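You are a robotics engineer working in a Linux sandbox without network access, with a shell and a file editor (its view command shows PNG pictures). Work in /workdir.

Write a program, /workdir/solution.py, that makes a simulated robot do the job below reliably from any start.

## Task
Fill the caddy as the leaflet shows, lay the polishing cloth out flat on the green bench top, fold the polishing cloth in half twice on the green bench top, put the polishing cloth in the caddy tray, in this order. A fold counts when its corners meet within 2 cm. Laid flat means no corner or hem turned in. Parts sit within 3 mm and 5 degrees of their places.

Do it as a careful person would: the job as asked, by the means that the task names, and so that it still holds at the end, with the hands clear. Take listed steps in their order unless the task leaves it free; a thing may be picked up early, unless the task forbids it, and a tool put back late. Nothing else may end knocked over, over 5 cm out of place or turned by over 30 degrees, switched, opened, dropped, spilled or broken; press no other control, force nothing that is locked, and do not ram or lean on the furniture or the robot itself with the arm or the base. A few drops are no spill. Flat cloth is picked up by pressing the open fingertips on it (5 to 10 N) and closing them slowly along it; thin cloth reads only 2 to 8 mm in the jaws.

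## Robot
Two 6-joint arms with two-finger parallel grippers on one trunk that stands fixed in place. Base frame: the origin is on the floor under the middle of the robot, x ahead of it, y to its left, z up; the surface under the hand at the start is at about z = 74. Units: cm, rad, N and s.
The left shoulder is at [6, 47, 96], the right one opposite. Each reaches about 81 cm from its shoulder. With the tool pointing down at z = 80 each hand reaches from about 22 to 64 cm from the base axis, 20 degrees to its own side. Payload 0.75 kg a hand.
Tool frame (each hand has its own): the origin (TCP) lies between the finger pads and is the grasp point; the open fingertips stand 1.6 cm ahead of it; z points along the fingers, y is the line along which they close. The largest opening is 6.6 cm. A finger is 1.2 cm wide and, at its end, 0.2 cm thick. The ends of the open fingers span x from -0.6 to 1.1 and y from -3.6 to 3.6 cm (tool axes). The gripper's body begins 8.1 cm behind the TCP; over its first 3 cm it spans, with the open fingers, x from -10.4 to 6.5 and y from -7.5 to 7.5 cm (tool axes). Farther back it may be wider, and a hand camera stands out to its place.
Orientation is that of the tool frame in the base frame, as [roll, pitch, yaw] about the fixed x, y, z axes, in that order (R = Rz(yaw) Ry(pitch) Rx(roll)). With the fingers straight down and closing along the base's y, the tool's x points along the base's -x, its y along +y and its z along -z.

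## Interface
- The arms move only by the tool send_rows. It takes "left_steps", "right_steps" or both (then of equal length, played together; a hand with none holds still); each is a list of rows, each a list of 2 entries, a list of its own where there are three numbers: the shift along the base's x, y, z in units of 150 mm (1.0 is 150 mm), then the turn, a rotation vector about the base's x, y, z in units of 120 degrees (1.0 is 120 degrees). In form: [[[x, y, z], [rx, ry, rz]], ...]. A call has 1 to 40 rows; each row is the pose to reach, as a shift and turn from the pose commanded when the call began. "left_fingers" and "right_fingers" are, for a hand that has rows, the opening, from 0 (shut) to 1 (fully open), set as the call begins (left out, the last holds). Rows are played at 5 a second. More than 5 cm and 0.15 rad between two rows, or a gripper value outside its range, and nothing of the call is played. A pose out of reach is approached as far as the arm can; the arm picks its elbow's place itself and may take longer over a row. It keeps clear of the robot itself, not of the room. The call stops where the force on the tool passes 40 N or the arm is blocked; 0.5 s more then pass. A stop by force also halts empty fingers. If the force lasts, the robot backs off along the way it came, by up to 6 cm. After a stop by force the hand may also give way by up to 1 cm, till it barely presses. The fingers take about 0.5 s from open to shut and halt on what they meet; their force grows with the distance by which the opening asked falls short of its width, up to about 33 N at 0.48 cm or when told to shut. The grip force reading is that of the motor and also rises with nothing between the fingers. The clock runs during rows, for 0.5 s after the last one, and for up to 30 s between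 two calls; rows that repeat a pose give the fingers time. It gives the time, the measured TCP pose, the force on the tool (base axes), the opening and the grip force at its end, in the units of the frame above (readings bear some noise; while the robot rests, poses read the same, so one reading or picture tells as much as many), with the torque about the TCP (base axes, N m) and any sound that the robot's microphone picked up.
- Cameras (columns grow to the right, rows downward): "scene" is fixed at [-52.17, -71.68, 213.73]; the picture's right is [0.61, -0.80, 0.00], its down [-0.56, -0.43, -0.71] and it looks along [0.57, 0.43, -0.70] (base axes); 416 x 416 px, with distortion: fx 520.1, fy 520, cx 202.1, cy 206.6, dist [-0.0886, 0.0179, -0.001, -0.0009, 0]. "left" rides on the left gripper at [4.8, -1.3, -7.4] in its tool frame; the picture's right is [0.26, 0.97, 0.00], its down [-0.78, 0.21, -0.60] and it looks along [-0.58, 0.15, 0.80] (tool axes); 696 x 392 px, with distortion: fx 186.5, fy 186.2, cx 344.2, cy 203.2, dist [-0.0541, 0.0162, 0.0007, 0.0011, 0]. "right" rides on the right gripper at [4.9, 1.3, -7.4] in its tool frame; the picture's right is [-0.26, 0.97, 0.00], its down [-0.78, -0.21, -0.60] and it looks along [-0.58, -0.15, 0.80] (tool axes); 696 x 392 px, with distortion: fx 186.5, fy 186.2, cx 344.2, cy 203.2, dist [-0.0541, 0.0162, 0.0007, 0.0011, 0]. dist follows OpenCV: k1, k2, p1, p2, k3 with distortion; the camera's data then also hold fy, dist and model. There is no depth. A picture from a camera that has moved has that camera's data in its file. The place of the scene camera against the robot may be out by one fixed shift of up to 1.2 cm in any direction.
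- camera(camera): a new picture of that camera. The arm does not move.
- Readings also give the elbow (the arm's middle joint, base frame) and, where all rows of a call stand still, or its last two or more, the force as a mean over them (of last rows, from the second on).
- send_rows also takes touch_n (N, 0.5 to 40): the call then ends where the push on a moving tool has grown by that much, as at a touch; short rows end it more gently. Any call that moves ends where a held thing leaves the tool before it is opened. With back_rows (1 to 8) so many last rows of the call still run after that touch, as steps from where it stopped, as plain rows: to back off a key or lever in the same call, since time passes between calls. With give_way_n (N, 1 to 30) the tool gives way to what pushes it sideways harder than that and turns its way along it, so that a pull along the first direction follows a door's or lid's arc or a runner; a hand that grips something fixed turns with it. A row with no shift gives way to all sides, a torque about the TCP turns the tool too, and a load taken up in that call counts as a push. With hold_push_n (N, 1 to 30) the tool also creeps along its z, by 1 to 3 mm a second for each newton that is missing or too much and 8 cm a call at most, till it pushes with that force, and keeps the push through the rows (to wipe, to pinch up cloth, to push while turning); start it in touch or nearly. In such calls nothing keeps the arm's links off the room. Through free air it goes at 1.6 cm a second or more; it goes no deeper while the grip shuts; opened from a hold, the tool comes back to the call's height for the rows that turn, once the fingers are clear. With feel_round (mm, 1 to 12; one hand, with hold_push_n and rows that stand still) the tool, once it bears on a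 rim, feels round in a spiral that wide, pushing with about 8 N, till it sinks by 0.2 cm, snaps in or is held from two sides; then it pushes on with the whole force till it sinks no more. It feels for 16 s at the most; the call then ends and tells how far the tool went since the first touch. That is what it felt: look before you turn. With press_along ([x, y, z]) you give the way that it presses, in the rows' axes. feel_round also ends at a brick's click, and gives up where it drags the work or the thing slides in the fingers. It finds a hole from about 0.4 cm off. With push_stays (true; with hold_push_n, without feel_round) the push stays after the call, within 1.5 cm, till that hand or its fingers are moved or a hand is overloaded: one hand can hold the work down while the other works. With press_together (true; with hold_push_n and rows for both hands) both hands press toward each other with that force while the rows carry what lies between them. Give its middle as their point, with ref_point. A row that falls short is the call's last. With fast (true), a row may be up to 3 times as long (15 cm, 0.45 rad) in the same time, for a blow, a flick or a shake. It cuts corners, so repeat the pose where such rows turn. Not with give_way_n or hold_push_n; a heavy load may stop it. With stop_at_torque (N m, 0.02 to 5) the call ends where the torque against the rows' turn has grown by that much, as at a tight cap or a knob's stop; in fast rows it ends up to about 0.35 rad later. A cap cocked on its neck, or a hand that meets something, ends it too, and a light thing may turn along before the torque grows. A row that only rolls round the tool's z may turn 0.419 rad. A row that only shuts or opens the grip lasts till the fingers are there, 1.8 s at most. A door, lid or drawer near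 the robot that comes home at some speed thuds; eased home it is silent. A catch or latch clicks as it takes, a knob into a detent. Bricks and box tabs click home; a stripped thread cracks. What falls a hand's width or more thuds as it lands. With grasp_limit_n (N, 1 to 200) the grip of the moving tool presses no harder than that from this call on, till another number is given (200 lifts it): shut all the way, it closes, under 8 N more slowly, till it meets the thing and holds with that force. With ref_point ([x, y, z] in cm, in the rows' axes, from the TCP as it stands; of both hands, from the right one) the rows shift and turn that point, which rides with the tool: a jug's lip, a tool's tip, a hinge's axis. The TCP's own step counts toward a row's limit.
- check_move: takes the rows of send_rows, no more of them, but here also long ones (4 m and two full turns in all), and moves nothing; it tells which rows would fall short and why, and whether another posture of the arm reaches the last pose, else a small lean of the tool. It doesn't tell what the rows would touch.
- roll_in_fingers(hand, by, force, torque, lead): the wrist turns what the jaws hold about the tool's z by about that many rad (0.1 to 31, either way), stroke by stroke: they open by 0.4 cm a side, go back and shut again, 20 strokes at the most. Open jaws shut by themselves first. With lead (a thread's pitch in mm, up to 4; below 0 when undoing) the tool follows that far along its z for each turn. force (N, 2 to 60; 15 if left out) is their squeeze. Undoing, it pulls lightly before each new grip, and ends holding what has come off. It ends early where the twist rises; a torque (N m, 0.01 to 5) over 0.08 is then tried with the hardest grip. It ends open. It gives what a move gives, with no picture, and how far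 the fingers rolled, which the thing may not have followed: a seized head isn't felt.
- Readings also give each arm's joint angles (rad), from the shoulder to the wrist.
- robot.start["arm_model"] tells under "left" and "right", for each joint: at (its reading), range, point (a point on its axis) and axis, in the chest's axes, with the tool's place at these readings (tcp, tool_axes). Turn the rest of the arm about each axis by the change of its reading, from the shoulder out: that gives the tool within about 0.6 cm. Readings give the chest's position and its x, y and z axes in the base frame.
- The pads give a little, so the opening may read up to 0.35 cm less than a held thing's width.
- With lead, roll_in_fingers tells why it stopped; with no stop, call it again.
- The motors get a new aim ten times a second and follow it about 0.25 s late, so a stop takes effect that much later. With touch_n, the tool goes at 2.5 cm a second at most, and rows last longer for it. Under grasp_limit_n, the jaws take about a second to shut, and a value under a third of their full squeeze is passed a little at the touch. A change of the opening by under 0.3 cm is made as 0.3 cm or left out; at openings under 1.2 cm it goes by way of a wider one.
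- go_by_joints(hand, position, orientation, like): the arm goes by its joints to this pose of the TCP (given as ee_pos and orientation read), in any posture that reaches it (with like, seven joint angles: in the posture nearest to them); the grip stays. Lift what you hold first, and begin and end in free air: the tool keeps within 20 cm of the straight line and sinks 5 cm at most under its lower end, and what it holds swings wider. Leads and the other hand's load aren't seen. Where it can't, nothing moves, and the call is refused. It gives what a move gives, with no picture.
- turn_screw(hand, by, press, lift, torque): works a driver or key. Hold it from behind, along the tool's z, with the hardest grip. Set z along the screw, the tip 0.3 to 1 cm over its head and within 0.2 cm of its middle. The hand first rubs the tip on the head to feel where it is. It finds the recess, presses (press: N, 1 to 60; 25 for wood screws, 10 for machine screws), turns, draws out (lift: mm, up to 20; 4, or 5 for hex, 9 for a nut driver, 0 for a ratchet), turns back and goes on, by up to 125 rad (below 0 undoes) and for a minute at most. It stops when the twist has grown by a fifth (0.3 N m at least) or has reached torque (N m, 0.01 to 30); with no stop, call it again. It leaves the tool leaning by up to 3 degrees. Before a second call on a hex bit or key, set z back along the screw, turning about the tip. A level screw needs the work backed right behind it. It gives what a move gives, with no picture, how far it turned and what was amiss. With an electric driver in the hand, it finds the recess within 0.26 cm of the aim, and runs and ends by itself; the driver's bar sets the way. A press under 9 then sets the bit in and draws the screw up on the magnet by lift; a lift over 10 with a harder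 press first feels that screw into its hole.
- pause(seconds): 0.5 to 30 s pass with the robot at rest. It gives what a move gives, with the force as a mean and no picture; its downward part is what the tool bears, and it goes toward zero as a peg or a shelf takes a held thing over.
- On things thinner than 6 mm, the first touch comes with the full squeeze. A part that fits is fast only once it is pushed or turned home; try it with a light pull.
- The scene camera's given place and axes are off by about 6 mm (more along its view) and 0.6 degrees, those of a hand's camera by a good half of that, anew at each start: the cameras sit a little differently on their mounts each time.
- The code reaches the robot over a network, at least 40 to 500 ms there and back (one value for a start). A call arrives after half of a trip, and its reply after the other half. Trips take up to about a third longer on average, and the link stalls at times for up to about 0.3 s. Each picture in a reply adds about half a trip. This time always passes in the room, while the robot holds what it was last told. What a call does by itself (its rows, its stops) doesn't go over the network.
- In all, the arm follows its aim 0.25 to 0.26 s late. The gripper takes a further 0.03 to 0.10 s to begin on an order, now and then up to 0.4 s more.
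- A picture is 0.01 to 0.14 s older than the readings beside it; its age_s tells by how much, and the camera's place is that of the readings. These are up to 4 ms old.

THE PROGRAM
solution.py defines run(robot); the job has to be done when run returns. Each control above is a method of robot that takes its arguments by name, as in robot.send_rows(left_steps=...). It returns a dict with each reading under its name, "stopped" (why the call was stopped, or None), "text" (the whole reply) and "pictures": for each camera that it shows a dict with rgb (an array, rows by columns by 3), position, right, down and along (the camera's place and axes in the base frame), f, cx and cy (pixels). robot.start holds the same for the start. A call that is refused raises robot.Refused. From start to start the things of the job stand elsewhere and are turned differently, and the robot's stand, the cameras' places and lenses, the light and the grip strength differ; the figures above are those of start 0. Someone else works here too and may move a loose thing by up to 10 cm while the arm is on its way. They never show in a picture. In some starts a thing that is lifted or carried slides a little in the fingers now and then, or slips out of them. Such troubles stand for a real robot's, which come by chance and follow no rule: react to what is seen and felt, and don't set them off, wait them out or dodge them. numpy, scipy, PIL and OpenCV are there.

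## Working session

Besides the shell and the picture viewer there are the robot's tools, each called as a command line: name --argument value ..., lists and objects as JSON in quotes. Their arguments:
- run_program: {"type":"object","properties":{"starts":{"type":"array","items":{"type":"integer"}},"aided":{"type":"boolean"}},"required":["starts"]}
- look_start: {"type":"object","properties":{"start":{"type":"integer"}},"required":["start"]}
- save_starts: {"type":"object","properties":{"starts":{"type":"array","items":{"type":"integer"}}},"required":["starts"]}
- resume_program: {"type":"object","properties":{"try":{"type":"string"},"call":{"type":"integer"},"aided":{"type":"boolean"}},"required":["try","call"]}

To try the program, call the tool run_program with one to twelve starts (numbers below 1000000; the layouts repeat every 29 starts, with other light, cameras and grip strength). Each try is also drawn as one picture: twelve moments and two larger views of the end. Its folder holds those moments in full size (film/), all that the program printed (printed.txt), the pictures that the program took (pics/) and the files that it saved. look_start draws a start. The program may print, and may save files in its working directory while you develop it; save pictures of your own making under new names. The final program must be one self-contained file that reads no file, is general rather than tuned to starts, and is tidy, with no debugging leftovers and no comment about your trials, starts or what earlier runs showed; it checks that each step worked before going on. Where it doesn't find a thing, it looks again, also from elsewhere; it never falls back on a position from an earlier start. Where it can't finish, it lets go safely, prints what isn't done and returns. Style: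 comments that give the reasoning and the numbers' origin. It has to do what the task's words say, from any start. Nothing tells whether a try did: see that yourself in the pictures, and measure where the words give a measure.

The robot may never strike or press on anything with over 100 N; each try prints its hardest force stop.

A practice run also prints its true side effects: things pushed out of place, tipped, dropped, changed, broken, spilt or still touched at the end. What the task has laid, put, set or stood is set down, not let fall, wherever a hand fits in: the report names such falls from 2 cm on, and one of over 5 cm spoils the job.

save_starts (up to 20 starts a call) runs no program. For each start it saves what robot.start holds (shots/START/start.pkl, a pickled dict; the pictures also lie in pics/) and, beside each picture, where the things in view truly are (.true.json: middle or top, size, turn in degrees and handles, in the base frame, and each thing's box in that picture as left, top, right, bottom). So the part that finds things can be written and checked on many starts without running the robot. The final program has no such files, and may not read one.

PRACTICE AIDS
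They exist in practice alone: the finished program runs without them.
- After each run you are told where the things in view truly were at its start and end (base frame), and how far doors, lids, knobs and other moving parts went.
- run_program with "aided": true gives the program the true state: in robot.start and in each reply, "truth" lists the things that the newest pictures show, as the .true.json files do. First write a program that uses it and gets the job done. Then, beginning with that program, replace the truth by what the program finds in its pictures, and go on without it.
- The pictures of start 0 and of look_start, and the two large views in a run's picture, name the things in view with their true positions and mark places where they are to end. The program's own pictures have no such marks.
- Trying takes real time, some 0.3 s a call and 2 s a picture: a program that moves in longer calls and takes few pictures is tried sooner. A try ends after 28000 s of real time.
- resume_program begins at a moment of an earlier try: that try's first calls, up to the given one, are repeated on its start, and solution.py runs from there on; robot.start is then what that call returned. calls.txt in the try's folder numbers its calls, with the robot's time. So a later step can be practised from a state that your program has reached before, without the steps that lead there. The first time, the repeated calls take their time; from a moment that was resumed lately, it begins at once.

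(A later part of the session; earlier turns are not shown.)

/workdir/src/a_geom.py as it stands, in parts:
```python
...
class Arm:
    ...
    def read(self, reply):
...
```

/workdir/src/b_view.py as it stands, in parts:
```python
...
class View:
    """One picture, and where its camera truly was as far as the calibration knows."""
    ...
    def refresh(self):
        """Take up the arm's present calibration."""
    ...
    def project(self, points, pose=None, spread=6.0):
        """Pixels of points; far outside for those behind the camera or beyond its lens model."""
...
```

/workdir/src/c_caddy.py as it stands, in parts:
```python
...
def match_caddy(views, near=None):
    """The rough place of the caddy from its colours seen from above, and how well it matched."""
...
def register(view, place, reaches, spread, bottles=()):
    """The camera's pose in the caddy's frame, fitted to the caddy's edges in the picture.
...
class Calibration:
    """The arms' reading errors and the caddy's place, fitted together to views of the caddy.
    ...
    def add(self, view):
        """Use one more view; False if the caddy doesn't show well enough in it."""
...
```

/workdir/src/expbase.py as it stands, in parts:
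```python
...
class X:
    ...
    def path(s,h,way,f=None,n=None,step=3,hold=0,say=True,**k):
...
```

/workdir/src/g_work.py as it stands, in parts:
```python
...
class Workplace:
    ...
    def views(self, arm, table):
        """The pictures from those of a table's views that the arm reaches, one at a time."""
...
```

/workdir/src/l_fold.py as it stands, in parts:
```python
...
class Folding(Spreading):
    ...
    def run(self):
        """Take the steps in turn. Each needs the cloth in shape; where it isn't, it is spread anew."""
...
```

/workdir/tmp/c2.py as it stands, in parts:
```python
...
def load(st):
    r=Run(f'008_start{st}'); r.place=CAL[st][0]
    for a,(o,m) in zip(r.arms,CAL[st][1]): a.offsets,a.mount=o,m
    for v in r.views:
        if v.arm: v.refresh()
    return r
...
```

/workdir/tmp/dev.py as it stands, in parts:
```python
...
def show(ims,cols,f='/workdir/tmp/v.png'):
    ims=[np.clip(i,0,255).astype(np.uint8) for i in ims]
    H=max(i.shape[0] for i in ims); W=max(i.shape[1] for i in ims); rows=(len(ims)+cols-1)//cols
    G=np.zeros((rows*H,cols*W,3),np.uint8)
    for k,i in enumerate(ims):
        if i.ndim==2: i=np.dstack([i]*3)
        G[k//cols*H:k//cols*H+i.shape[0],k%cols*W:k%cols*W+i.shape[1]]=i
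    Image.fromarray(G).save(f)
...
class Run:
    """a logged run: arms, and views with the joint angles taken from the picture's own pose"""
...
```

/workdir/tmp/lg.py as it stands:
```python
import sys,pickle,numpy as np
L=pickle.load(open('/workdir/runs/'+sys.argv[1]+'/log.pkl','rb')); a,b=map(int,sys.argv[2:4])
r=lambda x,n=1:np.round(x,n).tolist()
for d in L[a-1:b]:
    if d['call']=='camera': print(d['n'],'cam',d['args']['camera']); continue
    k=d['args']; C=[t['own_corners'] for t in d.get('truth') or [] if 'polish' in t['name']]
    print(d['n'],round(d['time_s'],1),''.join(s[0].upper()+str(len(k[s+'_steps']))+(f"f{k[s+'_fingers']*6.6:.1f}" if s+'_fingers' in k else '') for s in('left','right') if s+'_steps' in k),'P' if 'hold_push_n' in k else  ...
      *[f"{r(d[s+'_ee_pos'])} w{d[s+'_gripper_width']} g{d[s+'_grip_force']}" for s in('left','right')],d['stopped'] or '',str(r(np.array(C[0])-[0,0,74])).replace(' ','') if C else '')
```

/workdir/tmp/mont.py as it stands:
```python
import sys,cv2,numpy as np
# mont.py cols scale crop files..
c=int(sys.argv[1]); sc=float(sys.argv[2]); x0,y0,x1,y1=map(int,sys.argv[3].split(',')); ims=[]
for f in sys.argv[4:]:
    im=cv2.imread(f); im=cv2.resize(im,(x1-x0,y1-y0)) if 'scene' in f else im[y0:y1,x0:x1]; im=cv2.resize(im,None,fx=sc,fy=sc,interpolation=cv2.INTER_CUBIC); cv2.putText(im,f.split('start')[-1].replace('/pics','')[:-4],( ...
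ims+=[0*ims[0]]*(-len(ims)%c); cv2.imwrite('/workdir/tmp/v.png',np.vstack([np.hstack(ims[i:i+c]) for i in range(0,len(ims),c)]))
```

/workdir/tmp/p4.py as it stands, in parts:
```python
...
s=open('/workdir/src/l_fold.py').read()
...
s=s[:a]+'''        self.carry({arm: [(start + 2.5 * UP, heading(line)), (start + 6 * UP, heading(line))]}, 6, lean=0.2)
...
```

```bash
cd /workdir/tmp; cat dev.py; cat > rp.py <<'EOF'
"""replay a run's calls offline"""
import sys,pickle,glob,json,numpy as np,cv2,os
def loadpic(f):
    d=json.load(open(f[:-4]+'.json')); d['rgb']=cv2.imread(f)[...,::-1].copy(); return d
class Replay:
    class Refused(Exception): pass
    def __init__(s,run):
        s.dir='/workdir/runs/'+run; s.L=pickle.load(open(s.dir+'/log.pkl','rb')); s.n=0; s.t=0
        st=int(run.split('start')[1].split('_')[0]); s.files=[f for f in sorted(glob.glob(s.dir+'/pics/*.png')) if not os.path.basename(f).startswith('000_')]
        s.k=0
    def view(s,n,arms,dev):
        """View of call n"""
        k=sum(d['call']=='camera' for d in s.L[:n])-1; d=s.L[n-1]; p=dict(d['pic']); p['rgb']=cv2.imread(s.files[k])[...,::-1].copy()
        name=d['args']['camera']
        if name=='scene': return dev.View(p)
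        arm=arms[name=='right']; arm.read([e for e in s.L[:n] if e['call']!='camera'][-1]); return dev.View(p,arm)
EOF
python3 - <<'EOF'
import pickle,json
L=pickle.load(open('/workdir/runs/057_start521/log.pkl','rb'))
print(L[2].keys()); print(L[2]['pic']); print(json.load(open('/workdir/runs/057_start521/pics/004_left.json')).keys())
EOF
cat sm.py | head -30; ls ../runs/057_start521/pics/*.png | head -16; python3 mont.py 3 0.62 0,0,696,392 $(ls ../runs/057_start521/pics/*_right.png | sed -n 2,7p)
```

```text
import sys,pickle,json,glob,os,time
import numpy as np, cv2
from PIL import Image
np.set_printoptions(suppress=True,precision=2,linewidth=220)
for _f in sorted(glob.glob('/workdir/src/[a-z]_*.py')): exec(compile(open(_f).read(),_f,'exec'))
D=np.radians
def say(*a): print(*a)
def loadpic(f):
    d=json.load(open(f[:-4]+'.json')); d['rgb']=np.array(Image.open(f).convert('RGB')); return d
def show(ims,cols,f='/workdir/tmp/v.png'):
    ims=[np.clip(i,0,255).astype(np.uint8) for i in ims]
    H=max(i.shape[0] for i in ims); W=max(i.shape[1] for i in ims); rows=(len(ims)+cols-1)//cols
    G=np.zeros((rows*H,cols*W,3),np.uint8)
    for k,i in enumerate(ims):
        if i.ndim==2: i=np.dstack([i]*3)
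        G[k//cols*H:k//cols*H+i.shape[0],k%cols*W:k%cols*W+i.shape[1]]=i
    Image.fromarray(G).save(f)
START0=pickle.load(open('/workdir/shots/0/start.pkl','rb'))
class Run:
    """a logged run: arms, and views with the joint angles taken from the picture's own pose"""
    def __init__(s,d,from_pic=True):
        d=d if '/' in d else '/workdir/runs/'+d
        s.log=pickle.load(open(d+'/log.pkl','rb')); s.arms=[Arm(n,START0) for n in('left','right')]
        for a in s.arms: a.eye=(np.array([4.865,-1.295*a.side,-7.39]),a.eye[1])
        s.views=[]; F={c:[f for f in sorted(glob.glob(d+f'/pics/*_{c}.png')) if not os.path.basename(f).startswith('000_')] for c in('left','right','scene')}; last=None; s.truth={}
        s.first={c:loadpic(d+f'/pics/000_{c}.png') for c in F if os.path.exists(d+f'/pics/000_{c}.png')}
        for e in s.log:
            for t in e.get('truth') or []: s.truth[t['name']]=t
            if e['call']!='camera':
                if 'left_ee_pos' in e: last=e
                continue
            c=e['args']['camera']
            if not F[c]: continue
            f=F[c].pop(0); pic=loadpic(f); a={'left':s.arms[0],'right':s.arms[1]}.get(c)
            if a and last:
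                a.read(last)
                if from_pic:
                    p,R=given_pose(pic); R=R@a.eye[1].T; a.q=a.inverse((p-R@a.eye[0],R),a.q)
            v=View(pic,a); v.name=c; v.file=f; v.n=e['n']; v.truth=dict(s.truth); s.views.append(v)
    def T(s,k): return next(t for n,t in s.truth.items() if k in n and 'goal' not in n)
dict_keys(['stopped', 'text', 'taken', 'truth', 'call', 'args', 'n', 'pic'])
{'position': array([ 39.64,  22.79, 107.61]), 'right': array([ 0.3296,  0.943 , -0.0476]), 'down': array([ 0.6708, -0.1985,  0.7146]), 'along': array([ 0.6644, -0.2674, -0.698 ]), 'f': 186.5, 'cx': 344.2, 'cy': 203.2, 'fy': 186.2, 'dist': array([-0.0541,  0.0162,  0.0007,  0.0011,  0.    ]), 'model': 'radial', 'age_s': 0.025}
dict_keys(['position', 'right', 'down', 'along', 'f', 'cx', 'cy', 'fy', 'dist', 'model', 'age_s'])
import glob,re,ast,sys,numpy as np
def T(l):
    m=re.search(r'T(\[\[.*?\]\])',l); return np.array(ast.literal_eval(m.group(1))) if m else None
def spread(C,d=3): return max(np.linalg.norm((a-b)[:d]) for a in C for b in C)
for f in sorted(glob.glob(f'/workdir/runs/{sys.argv[1]}_start*/log.txt')):
    out=[]
    for l in open(f):
        w=l.split(); C=T(l)
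        if l.startswith('LOOK'):
            s=f'{w[1]}@{float(w[3]):.0f}'
            if C is not None and w[1]=='fold_once':
                o=np.argsort(C[:,0]); s+=f'({spread(C[o[:2]]):.1f},{spread(C[o[2:]]):.1f})'
            if C is not None and w[1]=='fold_again': s+=f'({spread(C):.1f}/{spread(C,2):.1f})'
            out.append(s)
        elif l.startswith('TROUBLE'): out.append('!'+' '.join(w[1:])[:60])
        elif l.startswith('TRAY'): out.append(f'tray@{float(w[2]):.0f}'+('' if C is None else f'({spread(C):.1f}/{spread(C,2):.1f})'))
        elif w and w[0] in('END','ABORT','Traceback','FILLED'): out.append(w[0])
    print(f.split('start')[1].split('/')[0],' '.join(out))
../runs/057_start521/pics/000_left.png
../runs/057_start521/pics/000_right.png
../runs/057_start521/pics/000_scene.png
../runs/057_start521/pics/004_left.png
../runs/057_start521/pics/006_left.png
../runs/057_start521/pics/009_left.png
../runs/057_start521/pics/012_left.png
../runs/057_start521/pics/015_left.png
../runs/057_start521/pics/019_right.png
../runs/057_start521/pics/021_right.png
../runs/057_start521/pics/024_right.png
../runs/057_start521/pics/026_right.png
../runs/057_start521/pics/029_right.png
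../runs/057_start521/pics/032_right.png
../runs/057_start521/pics/036_right.png
../runs/057_start521/pics/056_right.png
```

View /workdir/tmp/v.png

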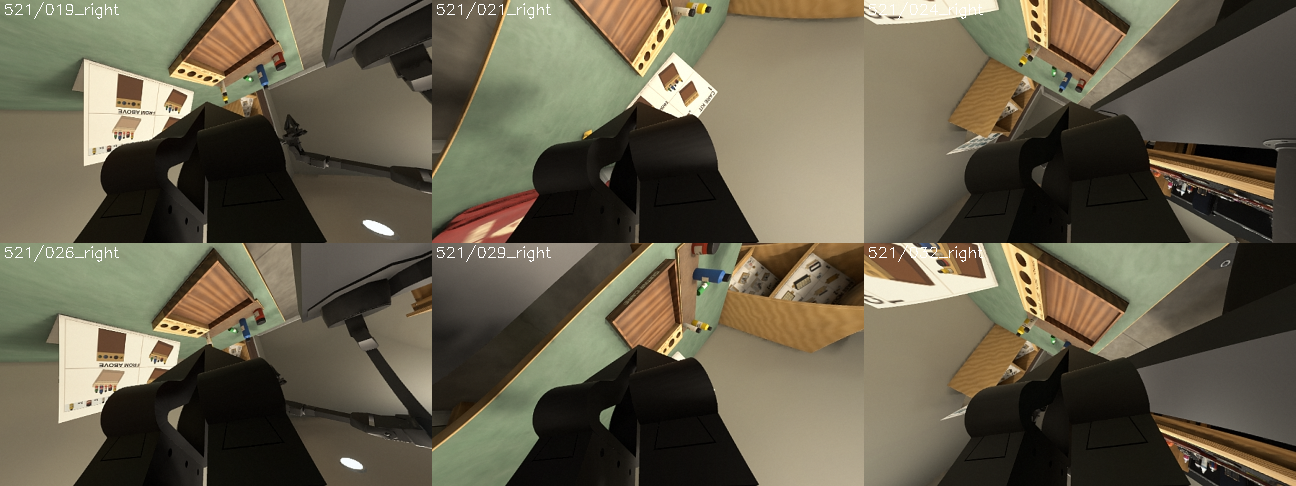

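```bash
cd /workdir/tmp; cat > cal1.py <<'EOF'
from dev import *
import dev
R=Run(sys.argv[1])
place=match_caddy([View(R.first['scene'])]+R.views[:1])[0] if len(sys.argv)<3 else np.array([44.3,float(sys.argv[2]),0])
print(place)
c=Calibration(R.arms,place)
reg=register
def register2(v,p,re,sp,*a):
    s=reg(v,p,re,sp,*a); print('   rough',p,'count',s[2],'eye',s[0][0]); return s
dev.register=register2
for v in R.views:
    if v.n>int(sys.argv[3]): break
    v.refresh(); ok=c.add(v); print(v.name,v.n,ok,c.place,np.degrees(v.arm.offsets),v.arm.mount[:3],getattr(c,'errors',None))
EOF
python3 cal1.py 057_start521 19 24; python3 cal1.py 056_start521 19 20
```

```text
[44.3 19.   0. ]
   rough [46.  18.5  0. ] count 140 eye [-3.93  3.68 33.12]
left 3 True [42.93 18.73 -0.06] [0.   0.5  0.4  1.48 1.15 0.22] [0.   0.   0.04] [0.03]
   rough [44.   19.   -0.06] count 166 eye [-8.58 12.14 26.83]
left 5 True [43.27 18.97 -0.  ] [-0.    0.09  0.78  1.01  1.46  3.45] [-0.3   0.13  0.22] [0.3  0.31]
   rough [43.27 18.97 -0.  ] count 114 eye [-1.48  0.8  23.98]
left 7 True [43.33 18.54 -0.01] [0.   0.17 0.16 1.17 1.93 3.03] [-0.48  0.    0.52] [0.27 0.32 0.24]
   rough [43.33 18.54 -0.01] count 153 eye [ 6.72 15.78 26.44]
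left 9 True [43.3  18.62 -0.01] [ 0.   -0.12  0.37  1.11  2.    3.23] [-0.52  0.01  0.61] [0.19 0.2  0.28 0.23]
   rough [43.3  18.62 -0.01] count 129 eye [-10.42  -7.5   26.55]
left 11 True [43.29 18.59 -0.01] [-0.   -0.17  0.45  1.11  1.97  3.27] [-0.51  0.03  0.65] [0.28 0.2  0.25 0.37 0.88]
   rough [44.5  18.    0.06] count 155 eye [-18.41 -31.84  27.16]
right 14 True [43.73 19.19  0.01] [ 0.32 -0.73  0.68  2.13 -0.88  0.5 ] [ 0.2  -0.01 -0.16] [0.27 0.19 0.28 0.36 0.89 0.16]
   rough [42.   18.5   0.04] count 149 eye [-23.46 -20.1   34.99]
right 16 True [43.64 19.11  0.  ] [ 0.31 -1.23  0.9   1.17 -0.38  1.61] [ 0.17  0.15 -0.02] [0.26 0.22 0.3  0.36 0.9  0.34 0.26]
   rough [43.64 19.11  0.  ] count 123 eye [ -9.53 -33.63  33.35]
right 18 True [43.72 19.24  0.01] [ 0.2  -1.02  0.91  1.13 -0.62  1.55] [ 0.03  0.28 -0.11] [0.25 0.24 0.32 0.36 0.91 0.57 0.32 0.31]
   rough [43.72 19.24  0.01] count 177 eye [-22.81 -30.41  25.11]
right 20 True [43.75 19.29  0.01] [ 0.13 -1.06  0.94  1.25 -0.68  1.38] [0.04 0.24 0.02] [0.25 0.25 0.33 0.36 0.91 0.39 0.28 0.62 0.73]
   rough [43.75 19.29  0.01] count 84 eye [-29.96 -16.47  25.57]
right 22 True [43.78 19.35  0.01] [ 0.11 -0.93  0.78  1.3  -0.65  1.31] [0.05 0.24 0.02] [0.24 0.27 0.34 0.36 0.92 0.45 0.23 0.66 0.71 0.45]
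   rough [43.78 19.35  0.01] count 168 eye [ -9.69 -30.79  24.6 ]
right 24 True [43.81 19.41  0.01] [ 0.1  -0.83  0.69  1.29 -0.65  1.25] [0.03 0.24 0.04] [0.24 0.29 0.36 0.36 0.92 0.42 0.31 0.62 0.72 0.46 0.37]
[44.3 19.   0. ]
   rough [46.  18.5  0. ] count 139 eye [-3.97  3.65 33.16]
left 3 True [42.85 18.81 -0.06] [-0.    0.49  0.39  1.41  1.28  0.21] [0.   0.   0.03] [0.03]
   rough [44.   19.   -0.06] count 166 eye [-8.57 12.16 26.83]
left 5 True [43.24 18.98 -0.  ] [0.   0.1  0.79 0.98 1.48 3.58] [-0.33  0.12  0.2 ] [0.29 0.32]
   rough [43.24 18.98 -0.  ] count 113 eye [-1.47  0.82 23.95]
left 7 True [43.31 18.59 -0.01] [-0.    0.22  0.19  1.12  1.91  3.09] [-0.46  0.01  0.46] [0.29 0.33 0.26]
   rough [43.31 18.59 -0.01] count 155 eye [ 6.71 15.81 26.52]
left 9 True [43.3  18.63 -0.01] [-0.   -0.06  0.32  1.08  2.03  3.19] [-0.51  0.01  0.59] [0.15 0.24 0.31 0.25]
   rough [43.3  18.63 -0.01] count 130 eye [-10.47  -7.56  26.47]
left 11 True [43.3  18.6  -0.01] [-0.   -0.13  0.41  1.08  1.97  3.26] [-0.5   0.02  0.64] [0.31 0.2  0.2  0.38 0.78]
   rough [44.5  17.5   0.06] count 155 eye [-18.6  -31.79  27.17]
right 14 True [43.76 19.22  0.01] [ 0.32 -0.65  0.61  2.01 -0.89  0.62] [ 0.18  0.01 -0.14] [0.3  0.2  0.21 0.38 0.79 0.13]
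   rough [42.5  19.    0.04] count 146 eye [-22.98 -16.61  28.81]
right 16 True [43.67 19.16  0.01] [ 0.19 -1.21  0.85  1.4  -0.39  1.39] [0.14 0.19 0.05] [0.29 0.26 0.21 0.37 0.82 0.42 0.3 ]
   rough [43.67 19.16  0.01] count 178 eye [ -5.12 -32.38  27.29]
right 18 True [43.77 19.32  0.01] [ 0.12 -0.86  0.77  1.17 -0.66  1.43] [ 0.02  0.29 -0.03] [0.28 0.29 0.23 0.36 0.83 0.41 0.47 0.31]
```

```bash
cd /workdir/tmp; python3 - <<'EOF'
from dev import *
for r in('057_start521','056_start521'):
    c=pickle.load(open(f'/workdir/runs/{r}/cal.pkl','rb')); print(r,[(np.degrees(o),m) for o,m in c[0]],c[1])
R=Run('057_start521')
for v in R.views[:12]:
    print(v.n,v.file[-14:],v.rgb.mean(),match_caddy([v],np.array([43.29,18.59,-0.01])))
EOF
python3 lg.py 056_start521 1 20 | cut -c1-100
```

```text
057_start521 [(array([-0.22, -0.2 ,  0.51,  1.04,  1.95,  3.35]), array([-0.52,  0.08,  0.61,  0.  , -0.01, -0.  ])), (array([-5.51, -1.14, -4.49, -1.14,  5.53, -0.88]), array([ 0.28,  9.63, -2.76,  0.01,  0.  , -0.  ]))] [43.35 18.87  0.  ]
056_start521 [(array([-1.  , -0.2 ,  0.45,  1.05,  2.06,  3.13]), array([-0.51,  0.09,  0.64,  0.  , -0.  , -0.  ])), (array([ 0.27, -0.92,  0.76,  1.22, -0.65,  1.46]), array([-0.07,  0.22,  0.  , -0.01, -0.  ,  0.  ]))] [43.73 19.4   0.01]
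3 s/004_left.png 83.78579 (array([45.5 , 18.5 , -0.04]), np.float64(0.5572490910718735))
5 s/006_left.png 86.27383 (array([46.5 , 18.  , -0.08]), np.float64(0.658688919351708))
7 s/009_left.png 105.68555 (array([45.  , 18.5 , -0.08]), np.float64(0.5159482967779503))
9 s/012_left.png 94.4142 (array([45.5 , 19.5 , -0.04]), np.float64(0.7402844317350212))
11 s/015_left.png 103.55581 (array([45.  , 17.  , -0.04]), np.float64(0.6131116166658881))
14 /019_right.png 88.397316 (array([44.5 , 18.  ,  0.06]), np.float64(0.7393447542285351))
16 /021_right.png 108.47723 (array([45.  , 18.  ,  0.02]), np.float64(0.5501659767374938))
18 /024_right.png 79.76501 (array([45.  , 20.  ,  0.02]), np.float64(0.6249908857407293))
20 /026_right.png 88.04792 (array([45.  , 18.  ,  0.13]), np.float64(0.6986829986458593))
22 /029_right.png 87.07292 (array([44.  , 23.  , -0.18]), np.float64(0.4420331617245948))
24 /032_right.png 82.826706 (array([44.5 , 19.  ,  0.09]), np.float64(0.7067964876878585))
27 /036_right.png 91.30269 (array([43.  , 15.  ,  0.06]), np.float64(0.7097794094806164))
1 4.2 R18  [43.6, 29.8, 102.6] w6.59 g0.0 [35.6, -55.1, 100.2] w6.59 g0.0  [[45.8,-31.4,0.1],[44.7,-
2 7.0 L10f0.0  [45.2, 20.6, 101.1] w0.0 g19.6 [35.6, -55.1, 100.2] w6.59 g0.1  [[45.8,-31.4,0.1],[44
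3 cam left
4 10.7 L14f0.0  [38.8, 24.6, 96.9] w0.0 g19.0 [35.6, -55.1, 100.2] w6.59 g0.0  [[45.8,-31.4,0.1],[44
5 cam left
6 16.6 L25f0.0  [47.0, 22.0, 92.0] w0.0 g19.5 [35.6, -55.1, 100.2] w6.59 g0.1  [[45.8,-31.4,0.1],[44
7 cam left
8 22.8 L27f0.0  [50.4, 27.8, 96.0] w0.0 g18.7 [35.6, -55.1, 100.2] w6.59 g0.1  [[45.8,-31.4,0.1],[44
9 cam left
10 28.7 L26f0.0  [39.3, 14.5, 96.5] w0.0 g18.7 [35.6, -55.1, 100.3] w6.59 g0.2  [[45.8,-31.4,0.1],[4
11 cam left
12 32.6 L15  [36.8, 55.4, 100.8] w0.0 g18.7 [35.5, -55.1, 100.3] w6.59 g0.0  [[45.8,-31.4,0.1],[44.7
13 36.7 R18f0.0  [36.7, 55.4, 100.8] w0.0 g19.9 [32.0, -6.0, 99.7] w0.0 g19.4  [[45.8,-31.4,0.1],[44
14 cam right
15 40.7 R15f0.0  [36.7, 55.4, 100.8] w0.0 g19.0 [29.5, 2.6, 98.6] w0.0 g19.5  [[45.8,-31.4,0.1],[44.
16 cam right
17 47.1 R27f0.0  [36.6, 55.4, 100.8] w0.0 g18.9 [38.9, -4.5, 98.3] w0.0 g19.7  [[45.8,-31.4,0.1],[44
18 cam right
19 48.8 L4  [37.0, 55.0, 99.6] w0.0 g18.9 [38.9, -4.5, 98.3] w0.0 g19.3  [[45.8,-31.4,0.1],[44.7,-39
20 54.0 R23f0.0  [37.0, 55.0, 99.5] w0.0 g19.5 [42.3, -35.8, 116.3] w0.0 g19.6  [[45.8,-31.4,0.1],[4
```

```bash
cd /workdir/tmp; cat > cal2.py <<'EOF'
from dev import *
R=Run('057_start521',False); v=R.views[5]
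for x in(43.1,43.3,43.5):
  for y in(18.4,18.6,18.9):
    rough=match_caddy([v],np.array([x,y,-0.01]))[0]
    s=register(v,rough,(14,10,6,4,3,2.5),(2.0,.1)); print(rough,s[2],s[0][0])
for dx in(-1,-.5,0,.5,1):
  for dy in(-1,-.5,0,.5):
    for yaw in (.025,.06):
      s=register(v,np.array([44.5+dx,18+dy,yaw]),(14,10,6,4,3,2.5),(2.0,.1)); print(s[2],s[0][0].round(1),end=' | ')
    print()
EOF
python3 cal2.py
```

```text
[44.5  17.5   0.06] 155 [-18.42 -31.83  27.14]
[44.5  17.5   0.06] 155 [-18.42 -31.83  27.14]
[44.5  17.5   0.06] 155 [-18.42 -31.83  27.14]
[44.5  17.5   0.06] 155 [-18.42 -31.83  27.14]
[44.5  17.5   0.06] 155 [-18.42 -31.83  27.14]
[44.5  17.5   0.06] 155 [-18.42 -31.83  27.14]
[44.5  17.5   0.06] 155 [-18.42 -31.83  27.14]
[44.5  17.5   0.06] 155 [-18.42 -31.83  27.14]
[44.5  17.5   0.06] 155 [-18.42 -31.83  27.14]
155 [-18.4 -31.8  27.2] | 155 [-18.4 -31.8  27.1] | 
155 [-18.4 -31.8  27.2] | 155 [-18.4 -31.8  27.1] | 
155 [-18.4 -31.8  27.2] | 155 [-18.4 -31.8  27.2] | 
155 [-18.4 -31.8  27.1] | 155 [-18.4 -31.8  27.1] | 
155 [-18.4 -31.8  27.2] | 155 [-18.4 -31.8  27.1] | 
155 [-18.4 -31.8  27.2] | 71 [-18.5 -26.6  22.4] | 
155 [-18.4 -31.8  27.1] | 155 [-18.4 -31.8  27.1] | 
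155 [-18.4 -31.8  27.2] | 155 [-18.4 -31.8  27.1] | 
155 [-18.4 -31.8  27.2] | 155 [-18.4 -31.8  27.2] | 
155 [-18.4 -31.8  27.1] | 155 [-18.4 -31.8  27.2] | 
155 [-18.4 -31.8  27.1] | 155 [-18.4 -31.8  27.2] | 
155 [-18.4 -31.8  27.2] | 155 [-18.4 -31.8  27.2] | 
155 [-18.4 -31.8  27.2] | 155 [-18.4 -31.8  27.1] | 
155 [-18.4 -31.8  27.2] | 155 [-18.4 -31.8  27.2] | 
155 [-18.4 -31.8  27.1] | 155 [-18.4 -31.8  27.2] | 
155 [-18.4 -31.8  27.1] | 155 [-18.4 -31.8  27.1] | 
155 [-18.4 -31.8  27.1] | 155 [-18.4 -31.8  27.1] | 
155 [-18.4 -31.8  27.2] | 155 [-18.4 -31.8  27.2] | 
155 [-18.4 -31.8  27.2] | 72 [-18.6 -26.6  22.5] | 
155 [-18.4 -31.8  27.1] | 71 [-18.5 -26.6  22.4] | 
```

```bash
cd /workdir/tmp; python3 - <<'EOF'
from dev import *
M=[]
for f in glob.glob('/workdir/runs/0[3-5]*/cal.pkl'):
    c=pickle.load(open(f,'rb')); M.append((np.abs(np.concatenate([np.r_[o,m]/Calibration.EXPECTED for o,m in c[0]])).max(),f[14:26]))
M.sort(); print(len(M),[(round(a,1),b) for a,b in M[-8:]])
EOF
cd ..; for s in 518 524 526 504 513; do echo "=== $s"; awk '/^LOOK fold_once/{p=1} p' runs/057_start$s/log.txt | grep -E "^  (end|risen|shut|down [0-9]|lifted|dragged|far|laid|left off|released|drawn|up|in tray|fold end)|^LOOK|TROUBLE" | sed 's/ open .*//' | cut -c1-220; done
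```

```text
48 [(np.float64(2.3), '046_start507'), (np.float64(2.6), '056_start522'), (np.float64(2.8), '057_start518'), (np.float64(2.9), '056_start518'), (np.float64(3.0), '033_start500'), (np.float64(3.1), '033_start503'), (np.float64(3.2), '033_start499'), (np.float64(32.1), '057_start521')]
=== 518
LOOK fold_once 124 313.6 1 0.52 [31.94, 15.81, 31.96, 15.55] 0.42 T[[24.4,-15.8,0.8],[24.6,-15.2,0.1],[54.5,-25.0,0.1],[54.4,-25.3,0.3]]
  end 126 [24.46, -13.32] 0.8999999761581421 24.5 T[[24.4,-15.8,0.8],[24.6,-15.2,0.1],[54.5,-25.0,0.1],[54.4,-25.3,0.3]]
  risen [-0.74, 0.49, 4.19, -4.1] T[[23.7,-15.4,2.7],[23.6,-14.7,1.2],[52.6,-24.8,0.1],[52.5,-25.1,0.2]]
  shut [25.8, -12.36, 75.97] 0.3 351.9 T[[26.7,-15.7,4.1],[24.7,-13.0,1.1],[52.6,-24.8,0.1],[52.5,-25.1,0.2]]
  down 0.29 T[[26.9,-16.2,4.1],[24.8,-13.6,1.2],[52.6,-24.8,0.1],[52.5,-25.1,0.2]]
  fold end 155 [-1.72, 0.0] 0.9200000166893005 [26.7, -2.19, 74.1]
  shut [1.76, 0.2, 0.26, 9.5] T[[27.1,-16.2,4.3],[24.8,-13.6,1.6],[52.7,-24.1,0.1],[52.6,-24.2,0.3]]
  lifted 166 0.26 0.3 stayed 0.0 10.12 T[[28.0,-17.3,7.1],[26.7,-13.7,5.1],[52.7,-24.1,0.1],[52.6,-24.2,0.3]]
  dragged T[[22.8,-15.7,12.4],[21.1,-12.1,10.3],[45.8,-21.1,0.1],[45.7,-21.2,0.2]]
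  far 169 [50.37, -6.29, 74.0] [45.48, -21.24, 74.0] T[[30.4,-18.5,11.9],[29.4,-14.8,10.4],[45.8,-21.1,0.1],[45.7,-21.2,0.2]]
  laid [44.51, -16.82, 74.0] [44.35, -16.34, 75.05] [47.12, -7.51, 75.11] [5.7, -8.1, -2.6] T[[45.0,-19.7,2.7],[43.0,-16.9,1.8],[45.7,-21.3,0.1],[45.5,-21.3,0.3]]
  left off [44.53, -16.87, 74.86] T[[45.0,-20.4,2.3],[43.1,-17.4,1.7],[45.6,-21.6,0.1],[45.3,-21.7,0.5]]
  released [46.42, -17.84, 81.29] T[[45.0,-22.2,0.2],[43.6,-18.2,2.5],[45.5,-21.6,0.1],[45.2,-21.8,0.2]]
LOOK fold_again 183 412.2 2 0.25 [16.25, 15.61, 14.08, 16.96] 2.08 T[[45.0,-22.2,0.2],[43.6,-18.2,2.5],[45.5,-21.6,0.1],[45.2,-21.8,0.2]]
=== 524
LOOK fold_once 120 355.9 1 0.52 [32.01, 15.82, 32.0, 15.85] 0.36 T[[24.8,-14.8,1.0],[24.9,-14.2,0.2],[54.6,-23.9,0.1],[54.4,-24.9,0.2]]
  end 122 [24.96, -11.78] 0.9100000262260437 24.9 T[[24.8,-14.8,1.0],[24.9,-14.2,0.2],[54.6,-23.9,0.1],[54.4,-24.9,0.2]]
  risen [-0.8, 0.34, 3.95, 1.5] T[[23.3,-13.7,2.1],[24.0,-13.5,1.2],[52.0,-24.0,0.1],[51.7,-24.9,0.3]]
  shut [25.67, -10.76, 75.65] 0.24 386.7 T[[26.4,-14.4,4.7],[25.6,-13.4,3.5],[51.6,-23.9,0.1],[51.0,-24.7,0.1]]
  down 0.24 T[[26.5,-14.9,5.1],[26.3,-13.9,3.9],[51.6,-23.9,0.1],[51.0,-24.7,0.1]]
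  fold end 142 [-2.21, 0.2] 0.949999988079071 [25.95, -0.59, 74.1]
  shut [1.61, -0.08, 0.28, 9.9] T[[26.5,-15.1,5.2],[26.3,-14.0,4.1],[51.8,-22.8,0.1],[51.3,-23.5,0.2]]
  lifted 154 0.28 0.24 stayed 0.13 9.73 T[[27.9,-16.2,7.9],[27.7,-14.8,7.0],[51.8,-22.8,0.1],[51.3,-23.5,0.2]]
  dragged T[[22.5,-14.5,13.1],[22.1,-13.1,12.2],[45.4,-20.3,0.1],[44.8,-21.0,0.2]]
  far 157 [51.19, -5.56, 74.0] [44.78, -20.8, 74.0] T[[30.2,-17.2,12.7],[30.2,-15.8,12.0],[45.4,-20.3,0.1],[44.8,-21.0,0.2]]
  laid [44.17, -16.32, 74.0] [43.93, -16.02, 75.15] [47.78, -7.41, 75.2] [6.3, -9.3, -2.2] T[[43.3,-19.6,3.7],[42.9,-18.5,2.2],[45.6,-20.2,0.1],[45.1,-21.0,0.3]]
  left off [44.13, -16.01, 75.08] T[[43.8,-19.3,3.7],[43.1,-18.5,2.2],[45.8,-20.2,0.1],[45.2,-21.0,0.3]]
  released [47.69, -18.56, 81.14] T[[46.1,-21.6,0.1],[45.0,-20.1,1.5],[45.7,-20.3,0.1],[45.2,-21.0,0.1]]
LOOK fold_again 171 462.0 2 0.26 [16.82, 15.9, 15.63, 16.51] 2.55 T[[46.1,-21.6,0.1],[45.0,-20.1,1.5],[45.7,-20.3,0.1],[45.2,-21.0,0.1]]
=== 526
LOOK fold_once 171 381.8 2 0.52 [32.07, 15.8, 32.4, 15.92] 0.47 T[[24.4,-14.8,0.1],[54.6,-24.7,0.1],[55.1,-25.2,0.2],[24.9,-15.6,0.1]]
  end 173 [25.14, -12.51] 0.9200000166893005 24.6 T[[24.4,-14.8,0.1],[54.6,-24.7,0.1],[55.1,-25.2,0.2],[24.9,-15.6,0.1]]
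  risen [-1.32, 0.49, 3.96, -2.4] T[[23.1,-14.1,0.7],[52.5,-24.4,0.1],[53.0,-24.7,0.2],[22.8,-15.4,0.4]]
  shut [25.84, -11.43, 75.66] 0.2 402.4 T[[25.3,-13.6,3.1],[52.5,-24.4,0.1],[53.0,-24.7,0.2],[24.6,-15.0,3.5]]
  down 0.2 T[[25.8,-14.1,3.4],[52.5,-24.4,0.1],[53.0,-24.7,0.2],[25.2,-15.5,3.9]]
TROUBLE fold_again the strip's corners couldn't be scooped up
LOOK trouble 202 422.6 2 0.52 [32.27, 16.05, 31.84, 15.48] 0.73 T[[22.8,-14.1,-0.2],[52.5,-24.4,0.1],[53.0,-24.7,0.2],[22.9,-15.5,0.0]]
  drawn back 1.66 T[[24.0,-14.5,0.1],[54.2,-24.1,0.1],[54.8,-24.4,0.2],[24.4,-15.7,0.0]]
LOOK drawn 214 442.1 2 0.52 [31.83, 15.96, 32.28, 15.91] 0.51 T[[24.0,-14.5,0.1],[54.2,-24.1,0.1],[54.8,-24.4,0.2],[24.4,-15.7,0.0]]
  end 216 [24.48, -12.64] 0.949999988079071 24.6 T[[24.0,-14.5,0.1],[54.2,-24.1,0.1],[54.8,-24.4,0.2],[24.4,-15.7,0.0]]
  risen [-0.37, 0.71, 4.24, -4.9] T[[23.3,-13.7,2.0],[52.4,-23.9,0.1],[52.9,-24.2,0.2],[22.9,-15.1,1.5]]
  shut [25.94, -11.69, 75.7] 0.22 462.2 T[[25.3,-13.5,3.4],[52.4,-23.9,0.1],[52.9,-24.2,0.2],[26.2,-14.9,4.2]]
  down 0.22 T[[26.0,-14.0,3.7],[52.4,-23.9,0.1],[52.9,-24.2,0.2],[26.6,-15.4,4.5]]
  fold end 236 [-1.43, 0.0] 0.8899999856948853 [26.73, -1.26, 74.1]
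  shut [1.45, -0.01, 0.7, 10.6] T[[26.0,-14.1,3.9],[52.4,-23.9,0.1],[52.9,-24.2,0.2],[26.4,-15.5,4.6]]
  lifted 247 0.19 0.23 stayed 0.0 10.14 T[[27.4,-14.8,6.9],[52.4,-23.9,0.1],[52.9,-24.2,0.2],[27.6,-16.5,7.3]]
  dragged T[[21.5,-13.1,12.1],[45.2,-21.8,0.1],[45.8,-22.0,0.2],[21.8,-14.7,12.4]]
  far 250 [50.65, -7.3, 74.0] [45.68, -22.09, 74.0] T[[30.4,-15.9,11.7],[45.2,-21.8,0.1],[45.8,-22.0,0.2],[29.5,-17.1,11.9]]
  laid [44.74, -17.66, 74.0] [44.23, -17.01, 75.14] [47.32, -8.66, 75.1] [1.8, -3.3, 3.9] T[[42.8,-18.4,2.4],[45.2,-21.9,0.1],[45.8,-22.2,0.3],[43.8,-20.2,3.5]]
  left off [44.79, -17.41, 74.88] T[[43.4,-18.6,2.3],[45.6,-22.3,0.1],[46.1,-22.6,0.3],[44.5,-20.6,3.2]]
  released [47.02, -19.55, 81.47] T[[45.4,-21.1,2.0],[45.6,-22.3,0.1],[46.1,-22.6,0.3],[46.2,-22.9,0.8]]
LOOK fold_again 264 523.3 2 0.26 [15.6, 15.78, 15.71, 15.93] 0.4 T[[45.4,-21.1,2.0],[45.6,-22.3,0.1],[46.1,-22.6,0.3],[46.2,-22.9,0.8]]
  shut [3.28, 1.07, 0.23, 8.4] T[[45.1,-22.2,2.0],[45.2,-22.9,0.1],[45.7,-23.2,0.3],[45.7,-23.6,0.8]]
  up 277 [44.71, -9.05, 74.0] [-0.34, -0.94, 0.0] 0.22 T[[45.6,-21.4,1.7],[45.3,-22.6,0.1],[45.9,-22.8,0.3],[45.9,-23.1,0.8]]
  drawn [40.71, 30.83, 76.92] T[[46.0,18.5,1.4],[44.0,16.0,0.7],[44.7,16.0,0.8],[44.9,16.0,1.4]]
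  in tray T[[46.0,18.4,1.4],[44.0,16.0,0.7],[44.7,16.0,0.8],[44.9,16.0,1.4]]
=== 504
LOOK fold_once 205 484.9 2 0.52 [31.76, 15.73, 32.53, 15.71] 0.42 T[[24.7,-13.4,0.3],[25.2,-14.3,0.1],[55.1,-24.4,0.7],[54.4,-24.7,0.6]]
  end 207 [25.36, -11.14] 0.9300000071525574 25.05 T[[24.7,-13.4,0.3],[25.2,-14.3,0.1],[55.1,-24.4,0.7],[54.4,-24.7,0.6]]
  risen [-1.13, 0.2, 4.13, 3.0] T[[23.7,-13.3,1.2],[24.0,-14.0,-1.0],[53.4,-24.1,0.6],[52.6,-24.4,0.5]]
  shut [26.39, -10.5, 75.64] 0.17 508.9 T[[26.3,-13.4,3.8],[24.0,-13.8,-1.0],[53.4,-24.1,0.6],[52.6,-24.4,0.5]]
  down 0.17 T[[26.8,-13.8,3.9],[24.0,-13.8,-1.0],[53.4,-24.1,0.6],[52.6,-24.4,0.5]]
TROUBLE fold_again the strip's corners couldn't be scooped up
LOOK trouble 238 529.3 2 0.52 [31.71, 15.57, 32.5, 15.85] 0.58 T[[23.1,-13.2,0.1],[23.9,-13.9,-1.0],[53.4,-24.1,0.6],[52.6,-24.4,0.5]]
  drawn back 1.99 T[[24.2,-13.5,0.1],[24.5,-14.2,0.1],[54.5,-23.8,0.7],[53.8,-24.1,0.7]]
LOOK drawn 252 550.9 2 0.51 [31.6, 15.37, 32.34, 15.86] 0.37 T[[24.2,-13.5,0.1],[24.5,-14.2,0.1],[54.5,-23.8,0.7],[53.8,-24.1,0.7]]
  end 254 [24.7, -11.06] 0.8999999761581421 25.1 T[[24.2,-13.5,0.1],[24.5,-14.2,0.1],[54.5,-23.8,0.7],[53.8,-24.1,0.7]]
  risen [-0.15, 0.21, 4.42, 4.7] T[[23.9,-13.2,1.8],[24.1,-14.1,-0.9],[54.0,-23.5,0.5],[52.3,-23.8,0.2]]
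  shut [26.39, -10.03, 75.61] 0.24 575.6 T[[25.9,-13.1,5.1],[24.5,-12.6,-0.4],[53.7,-23.4,0.5],[51.8,-23.7,0.1]]
  down 0.24 T[[26.8,-13.7,5.5],[25.1,-12.9,0.0],[53.7,-23.4,0.5],[51.8,-23.7,0.1]]
  fold end 276 [-1.17, -0.6] 0.8899999856948853 [27.19, -1.04, 74.1]
  shut [2.03, 0.07, 0.19, 9.9] T[[26.7,-13.9,5.8],[25.1,-13.0,0.0],[53.7,-23.4,0.5],[51.9,-23.7,0.1]]
  lifted 286 0.19 0.24 stayed 0.04 8.79 T[[27.5,-14.9,8.2],[27.6,-12.2,2.5],[53.7,-23.4,0.5],[51.9,-23.7,0.1]]
  dragged T[[21.7,-13.1,13.8],[21.3,-10.4,8.1],[46.4,-21.1,0.6],[44.5,-21.4,0.1]]
  far 289 [51.69, -6.81, 74.0] [47.29, -18.48, 74.0] T[[30.1,-15.8,13.5],[28.9,-12.7,9.0],[46.4,-21.1,0.6],[44.5,-21.4,0.1]]
  laid [46.52, -14.02, 74.0] [46.22, -13.52, 75.04] [49.38, -5.67, 75.16] [7.6, -9.1, -2.8] T[[45.0,-17.3,3.3],[43.2,-14.4,1.8],[46.5,-21.0,0.8],[44.7,-21.5,0.4]]
  left off [46.32, -13.59, 75.0] T[[45.2,-17.4,3.3],[43.3,-14.4,1.7],[46.5,-21.1,0.7],[44.8,-21.5,0.3]]
  released [50.3, -16.66, 80.95] T[[49.3,-18.6,0.6],[45.5,-18.0,3.2],[46.5,-21.1,0.7],[44.7,-21.5,0.3]]
LOOK fold_again 303 637.6 2 0.28 [15.11, 16.01, 18.12, 17.88] 2.8 T[[49.3,-18.6,0.6],[45.5,-18.0,3.2],[46.5,-21.1,0.7],[44.7,-21.5,0.3]]
=== 513
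LOOK fold_once 142 327.9 2 0.52 [32.0, 15.68, 32.2, 15.98] 0.43 T[[24.4,-15.0,0.1],[54.4,-24.8,0.1],[54.7,-25.3,0.3],[24.8,-15.4,0.3]]
  end 144 [24.96, -12.56] 0.8999999761581421 24.7 T[[24.4,-15.0,0.1],[54.4,-24.8,0.1],[54.7,-25.3,0.3],[24.8,-15.4,0.3]]
  risen [-0.45, 0.41, 3.98, -1.7] T[[23.8,-14.5,1.6],[52.7,-24.6,0.1],[53.0,-25.0,0.3],[23.7,-14.8,1.8]]
  shut [26.07, -11.86, 75.63] 0.23 347.7 T[[25.4,-14.6,3.2],[52.7,-24.6,0.1],[53.0,-25.0,0.3],[25.5,-15.0,3.8]]
  down 0.23 T[[26.2,-15.1,3.5],[52.7,-24.6,0.1],[53.0,-25.0,0.3],[26.2,-15.5,4.3]]
  fold end 165 [-1.45, -0.4] 0.9300000071525574 [27.26, -1.36, 74.1]
  shut [1.2, -0.16, 0.67, 11.1] T[[26.2,-15.1,3.7],[52.7,-24.6,0.1],[53.0,-25.0,0.3],[26.3,-15.5,4.5]]
  lifted 175 0.23 0.23 stayed 0.0 10.31 T[[27.0,-15.5,6.7],[52.7,-24.6,0.1],[53.0,-25.0,0.3],[27.3,-16.3,7.2]]
  dragged T[[21.7,-13.9,11.9],[45.4,-22.3,0.1],[45.7,-22.8,0.3],[21.8,-14.6,12.5]]
  far 178 [51.78, -8.31, 74.0] [46.08, -23.08, 74.0] T[[29.9,-17.0,11.6],[45.4,-22.3,0.1],[45.7,-22.8,0.3],[29.7,-17.7,12.1]]
  laid [45.34, -18.61, 74.0] [44.91, -17.88, 75.15] [48.85, -8.89, 74.57] [1.3, -2.6, 4.8] T[[42.7,-18.9,2.6],[45.4,-22.7,0.1],[45.7,-23.1,0.3],[44.0,-20.8,3.4]]
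  left off [45.29, -18.19, 75.06] T[[43.0,-19.2,2.6],[45.7,-23.0,0.1],[46.0,-23.4,0.3],[44.5,-21.2,3.2]]
  released [49.36, -21.52, 81.16] T[[46.1,-22.8,1.6],[45.7,-23.0,0.1],[46.0,-23.4,0.3],[46.4,-23.4,1.0]]
LOOK fold_again 192 407.6 2 0.26 [15.6, 16.01, 15.88, 15.75] 0.53 T[[46.1,-22.8,1.6],[45.7,-23.0,0.1],[46.0,-23.4,0.3],[46.4,-23.4,1.0]]
  shut [2.91, 0.24, 0.18, 11.0] T[[45.9,-23.0,1.6],[45.6,-23.0,0.1],[46.0,-23.5,0.3],[46.2,-23.6,1.1]]
  up 205 [45.82, -9.49, 74.0] [-0.39, -0.92, 0.0] 0.18 T[[45.8,-23.0,1.6],[45.6,-23.0,0.1],[46.0,-23.5,0.3],[46.2,-23.6,1.1]]
  drawn [40.96, 20.74, 76.56] T[[45.1,6.8,2.6],[38.3,-2.2,0.1],[38.7,-2.3,0.1],[45.8,6.5,2.3]]
  in tray T[[45.1,6.8,2.6],[38.3,-2.2,0.1],[38.7,-2.3,0.1],[45.8,6.5,2.3]]
TROUBLE put_in_tray the cloth doesn't lie folded in the tray
  shut [[[-0.0, -0.24, -0.11], 0.62, 8.6]]
  up [0.21] 477.6 T[[42.5,5.4,2.3],[38.0,-1.7,0.1],[38.3,-1.8,0.1],[45.5,6.1,2.0]]
LOOK trouble 241 513.1 1 0.16 [15.82, 17.49, 4.83, 18.02] 2.32 T[[40.8,-17.5,0.8],[39.0,-15.3,0.1],[45.7,-22.6,0.2],[47.8,-14.3,0.2]]
```

```bash
cd /workdir/tmp; python3 - <<'EOF'
from dev import *
import subprocess
ims=[]
for s,n in((518,183),(524,171),(526,264),(513,192),(504,303)):
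    R=Run(f'057_start{s}'); c=pickle.load(open(f'/workdir/runs/057_start{s}/cal.pkl','rb'))
    for a,(o,m) in zip(R.arms,c[0]): a.offsets,a.mount=o,m
    vs=[v for v in R.views if n-9<=v.n<=n and v.name=='right'][-4:]
    for v in vs:
        v.refresh(); p=v.project(np.array([42,-16,74.5])); x=int(np.clip(p[0],150,546)); y=int(np.clip(p[1],95,297))
        im=v.rgb[y-95:y+95,x-150:x+150].copy(); cv2.putText(im,f'{s} {v.n}',(2,12),0,.45,(255,255,255)); ims.append(im)
    while len(ims)%4: ims.append(ims[-1]*0)
show(ims,4)
EOF
```

```text
(no output)
```

View /workdir/tmp/v.png

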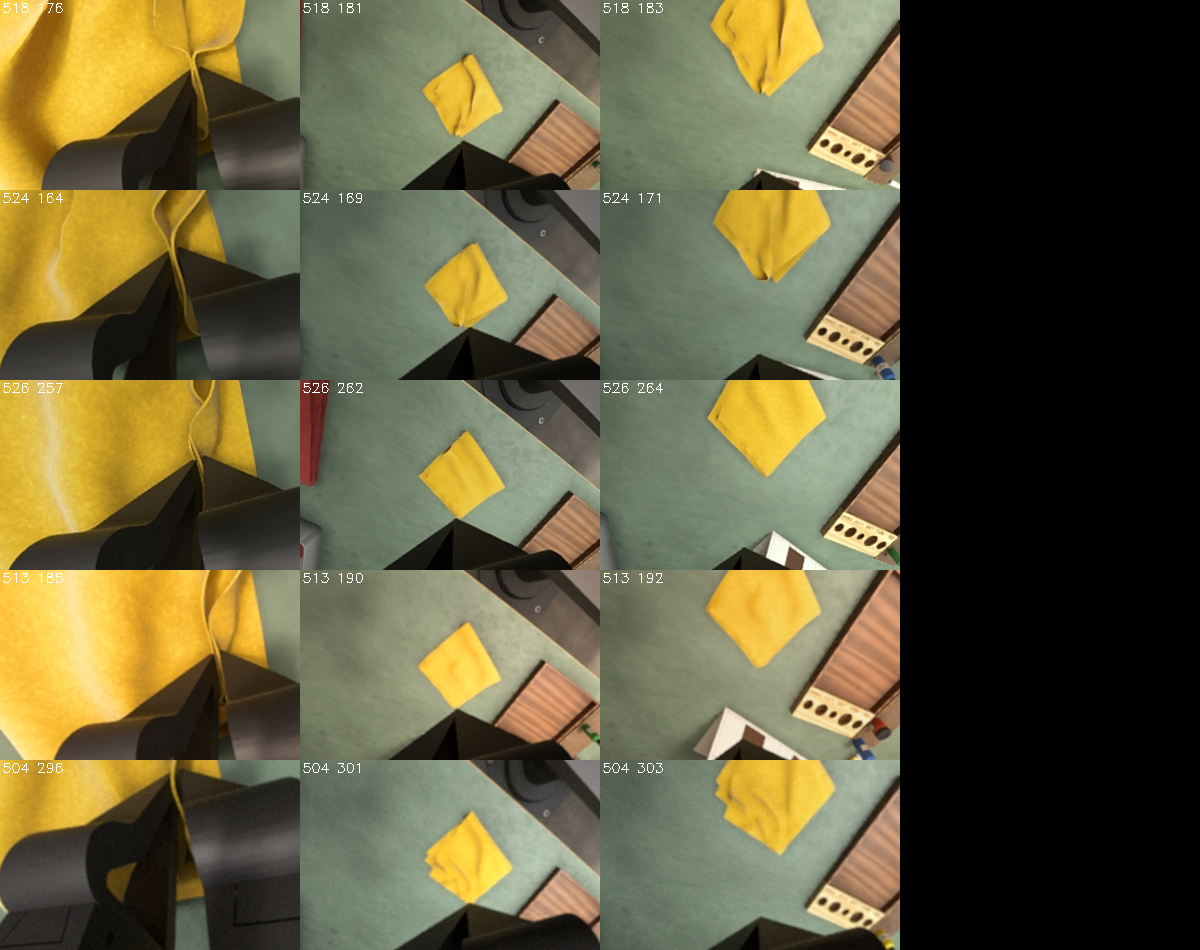

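```bash
cd /workdir/tmp; python3 - <<'EOF'
from dev import *
ims=[]
for s,n0,n1 in((518,155,176),(524,142,164),(526,236,257),(513,165,185)):
    R=Run(f'057_start{s}')
    vs=[v for v in R.views if n0<=v.n<=n1]; print([(v.n,v.name) for v in vs])
    for v in [vs[0],vs[1],vs[2],vs[4]]:
        im=cv2.resize(v.rgb[0:250,130:560],None,fx=.85,fy=.85,interpolation=cv2.INTER_AREA); cv2.putText(im,f'{s} {v.n} {v.name}',(2,12),0,.45,(255,255,255)); ims.append(im)
show(ims,4)
EOF
```

```text
[(155, 'left'), (164, 'left'), (166, 'right'), (169, 'right'), (171, 'right'), (176, 'right')]
[(142, 'left'), (152, 'left'), (154, 'right'), (157, 'right'), (159, 'right'), (164, 'right')]
[(236, 'left'), (245, 'left'), (247, 'right'), (250, 'right'), (252, 'right'), (257, 'right')]
[(165, 'left'), (173, 'left'), (175, 'right'), (178, 'right'), (180, 'right'), (185, 'right')]
```

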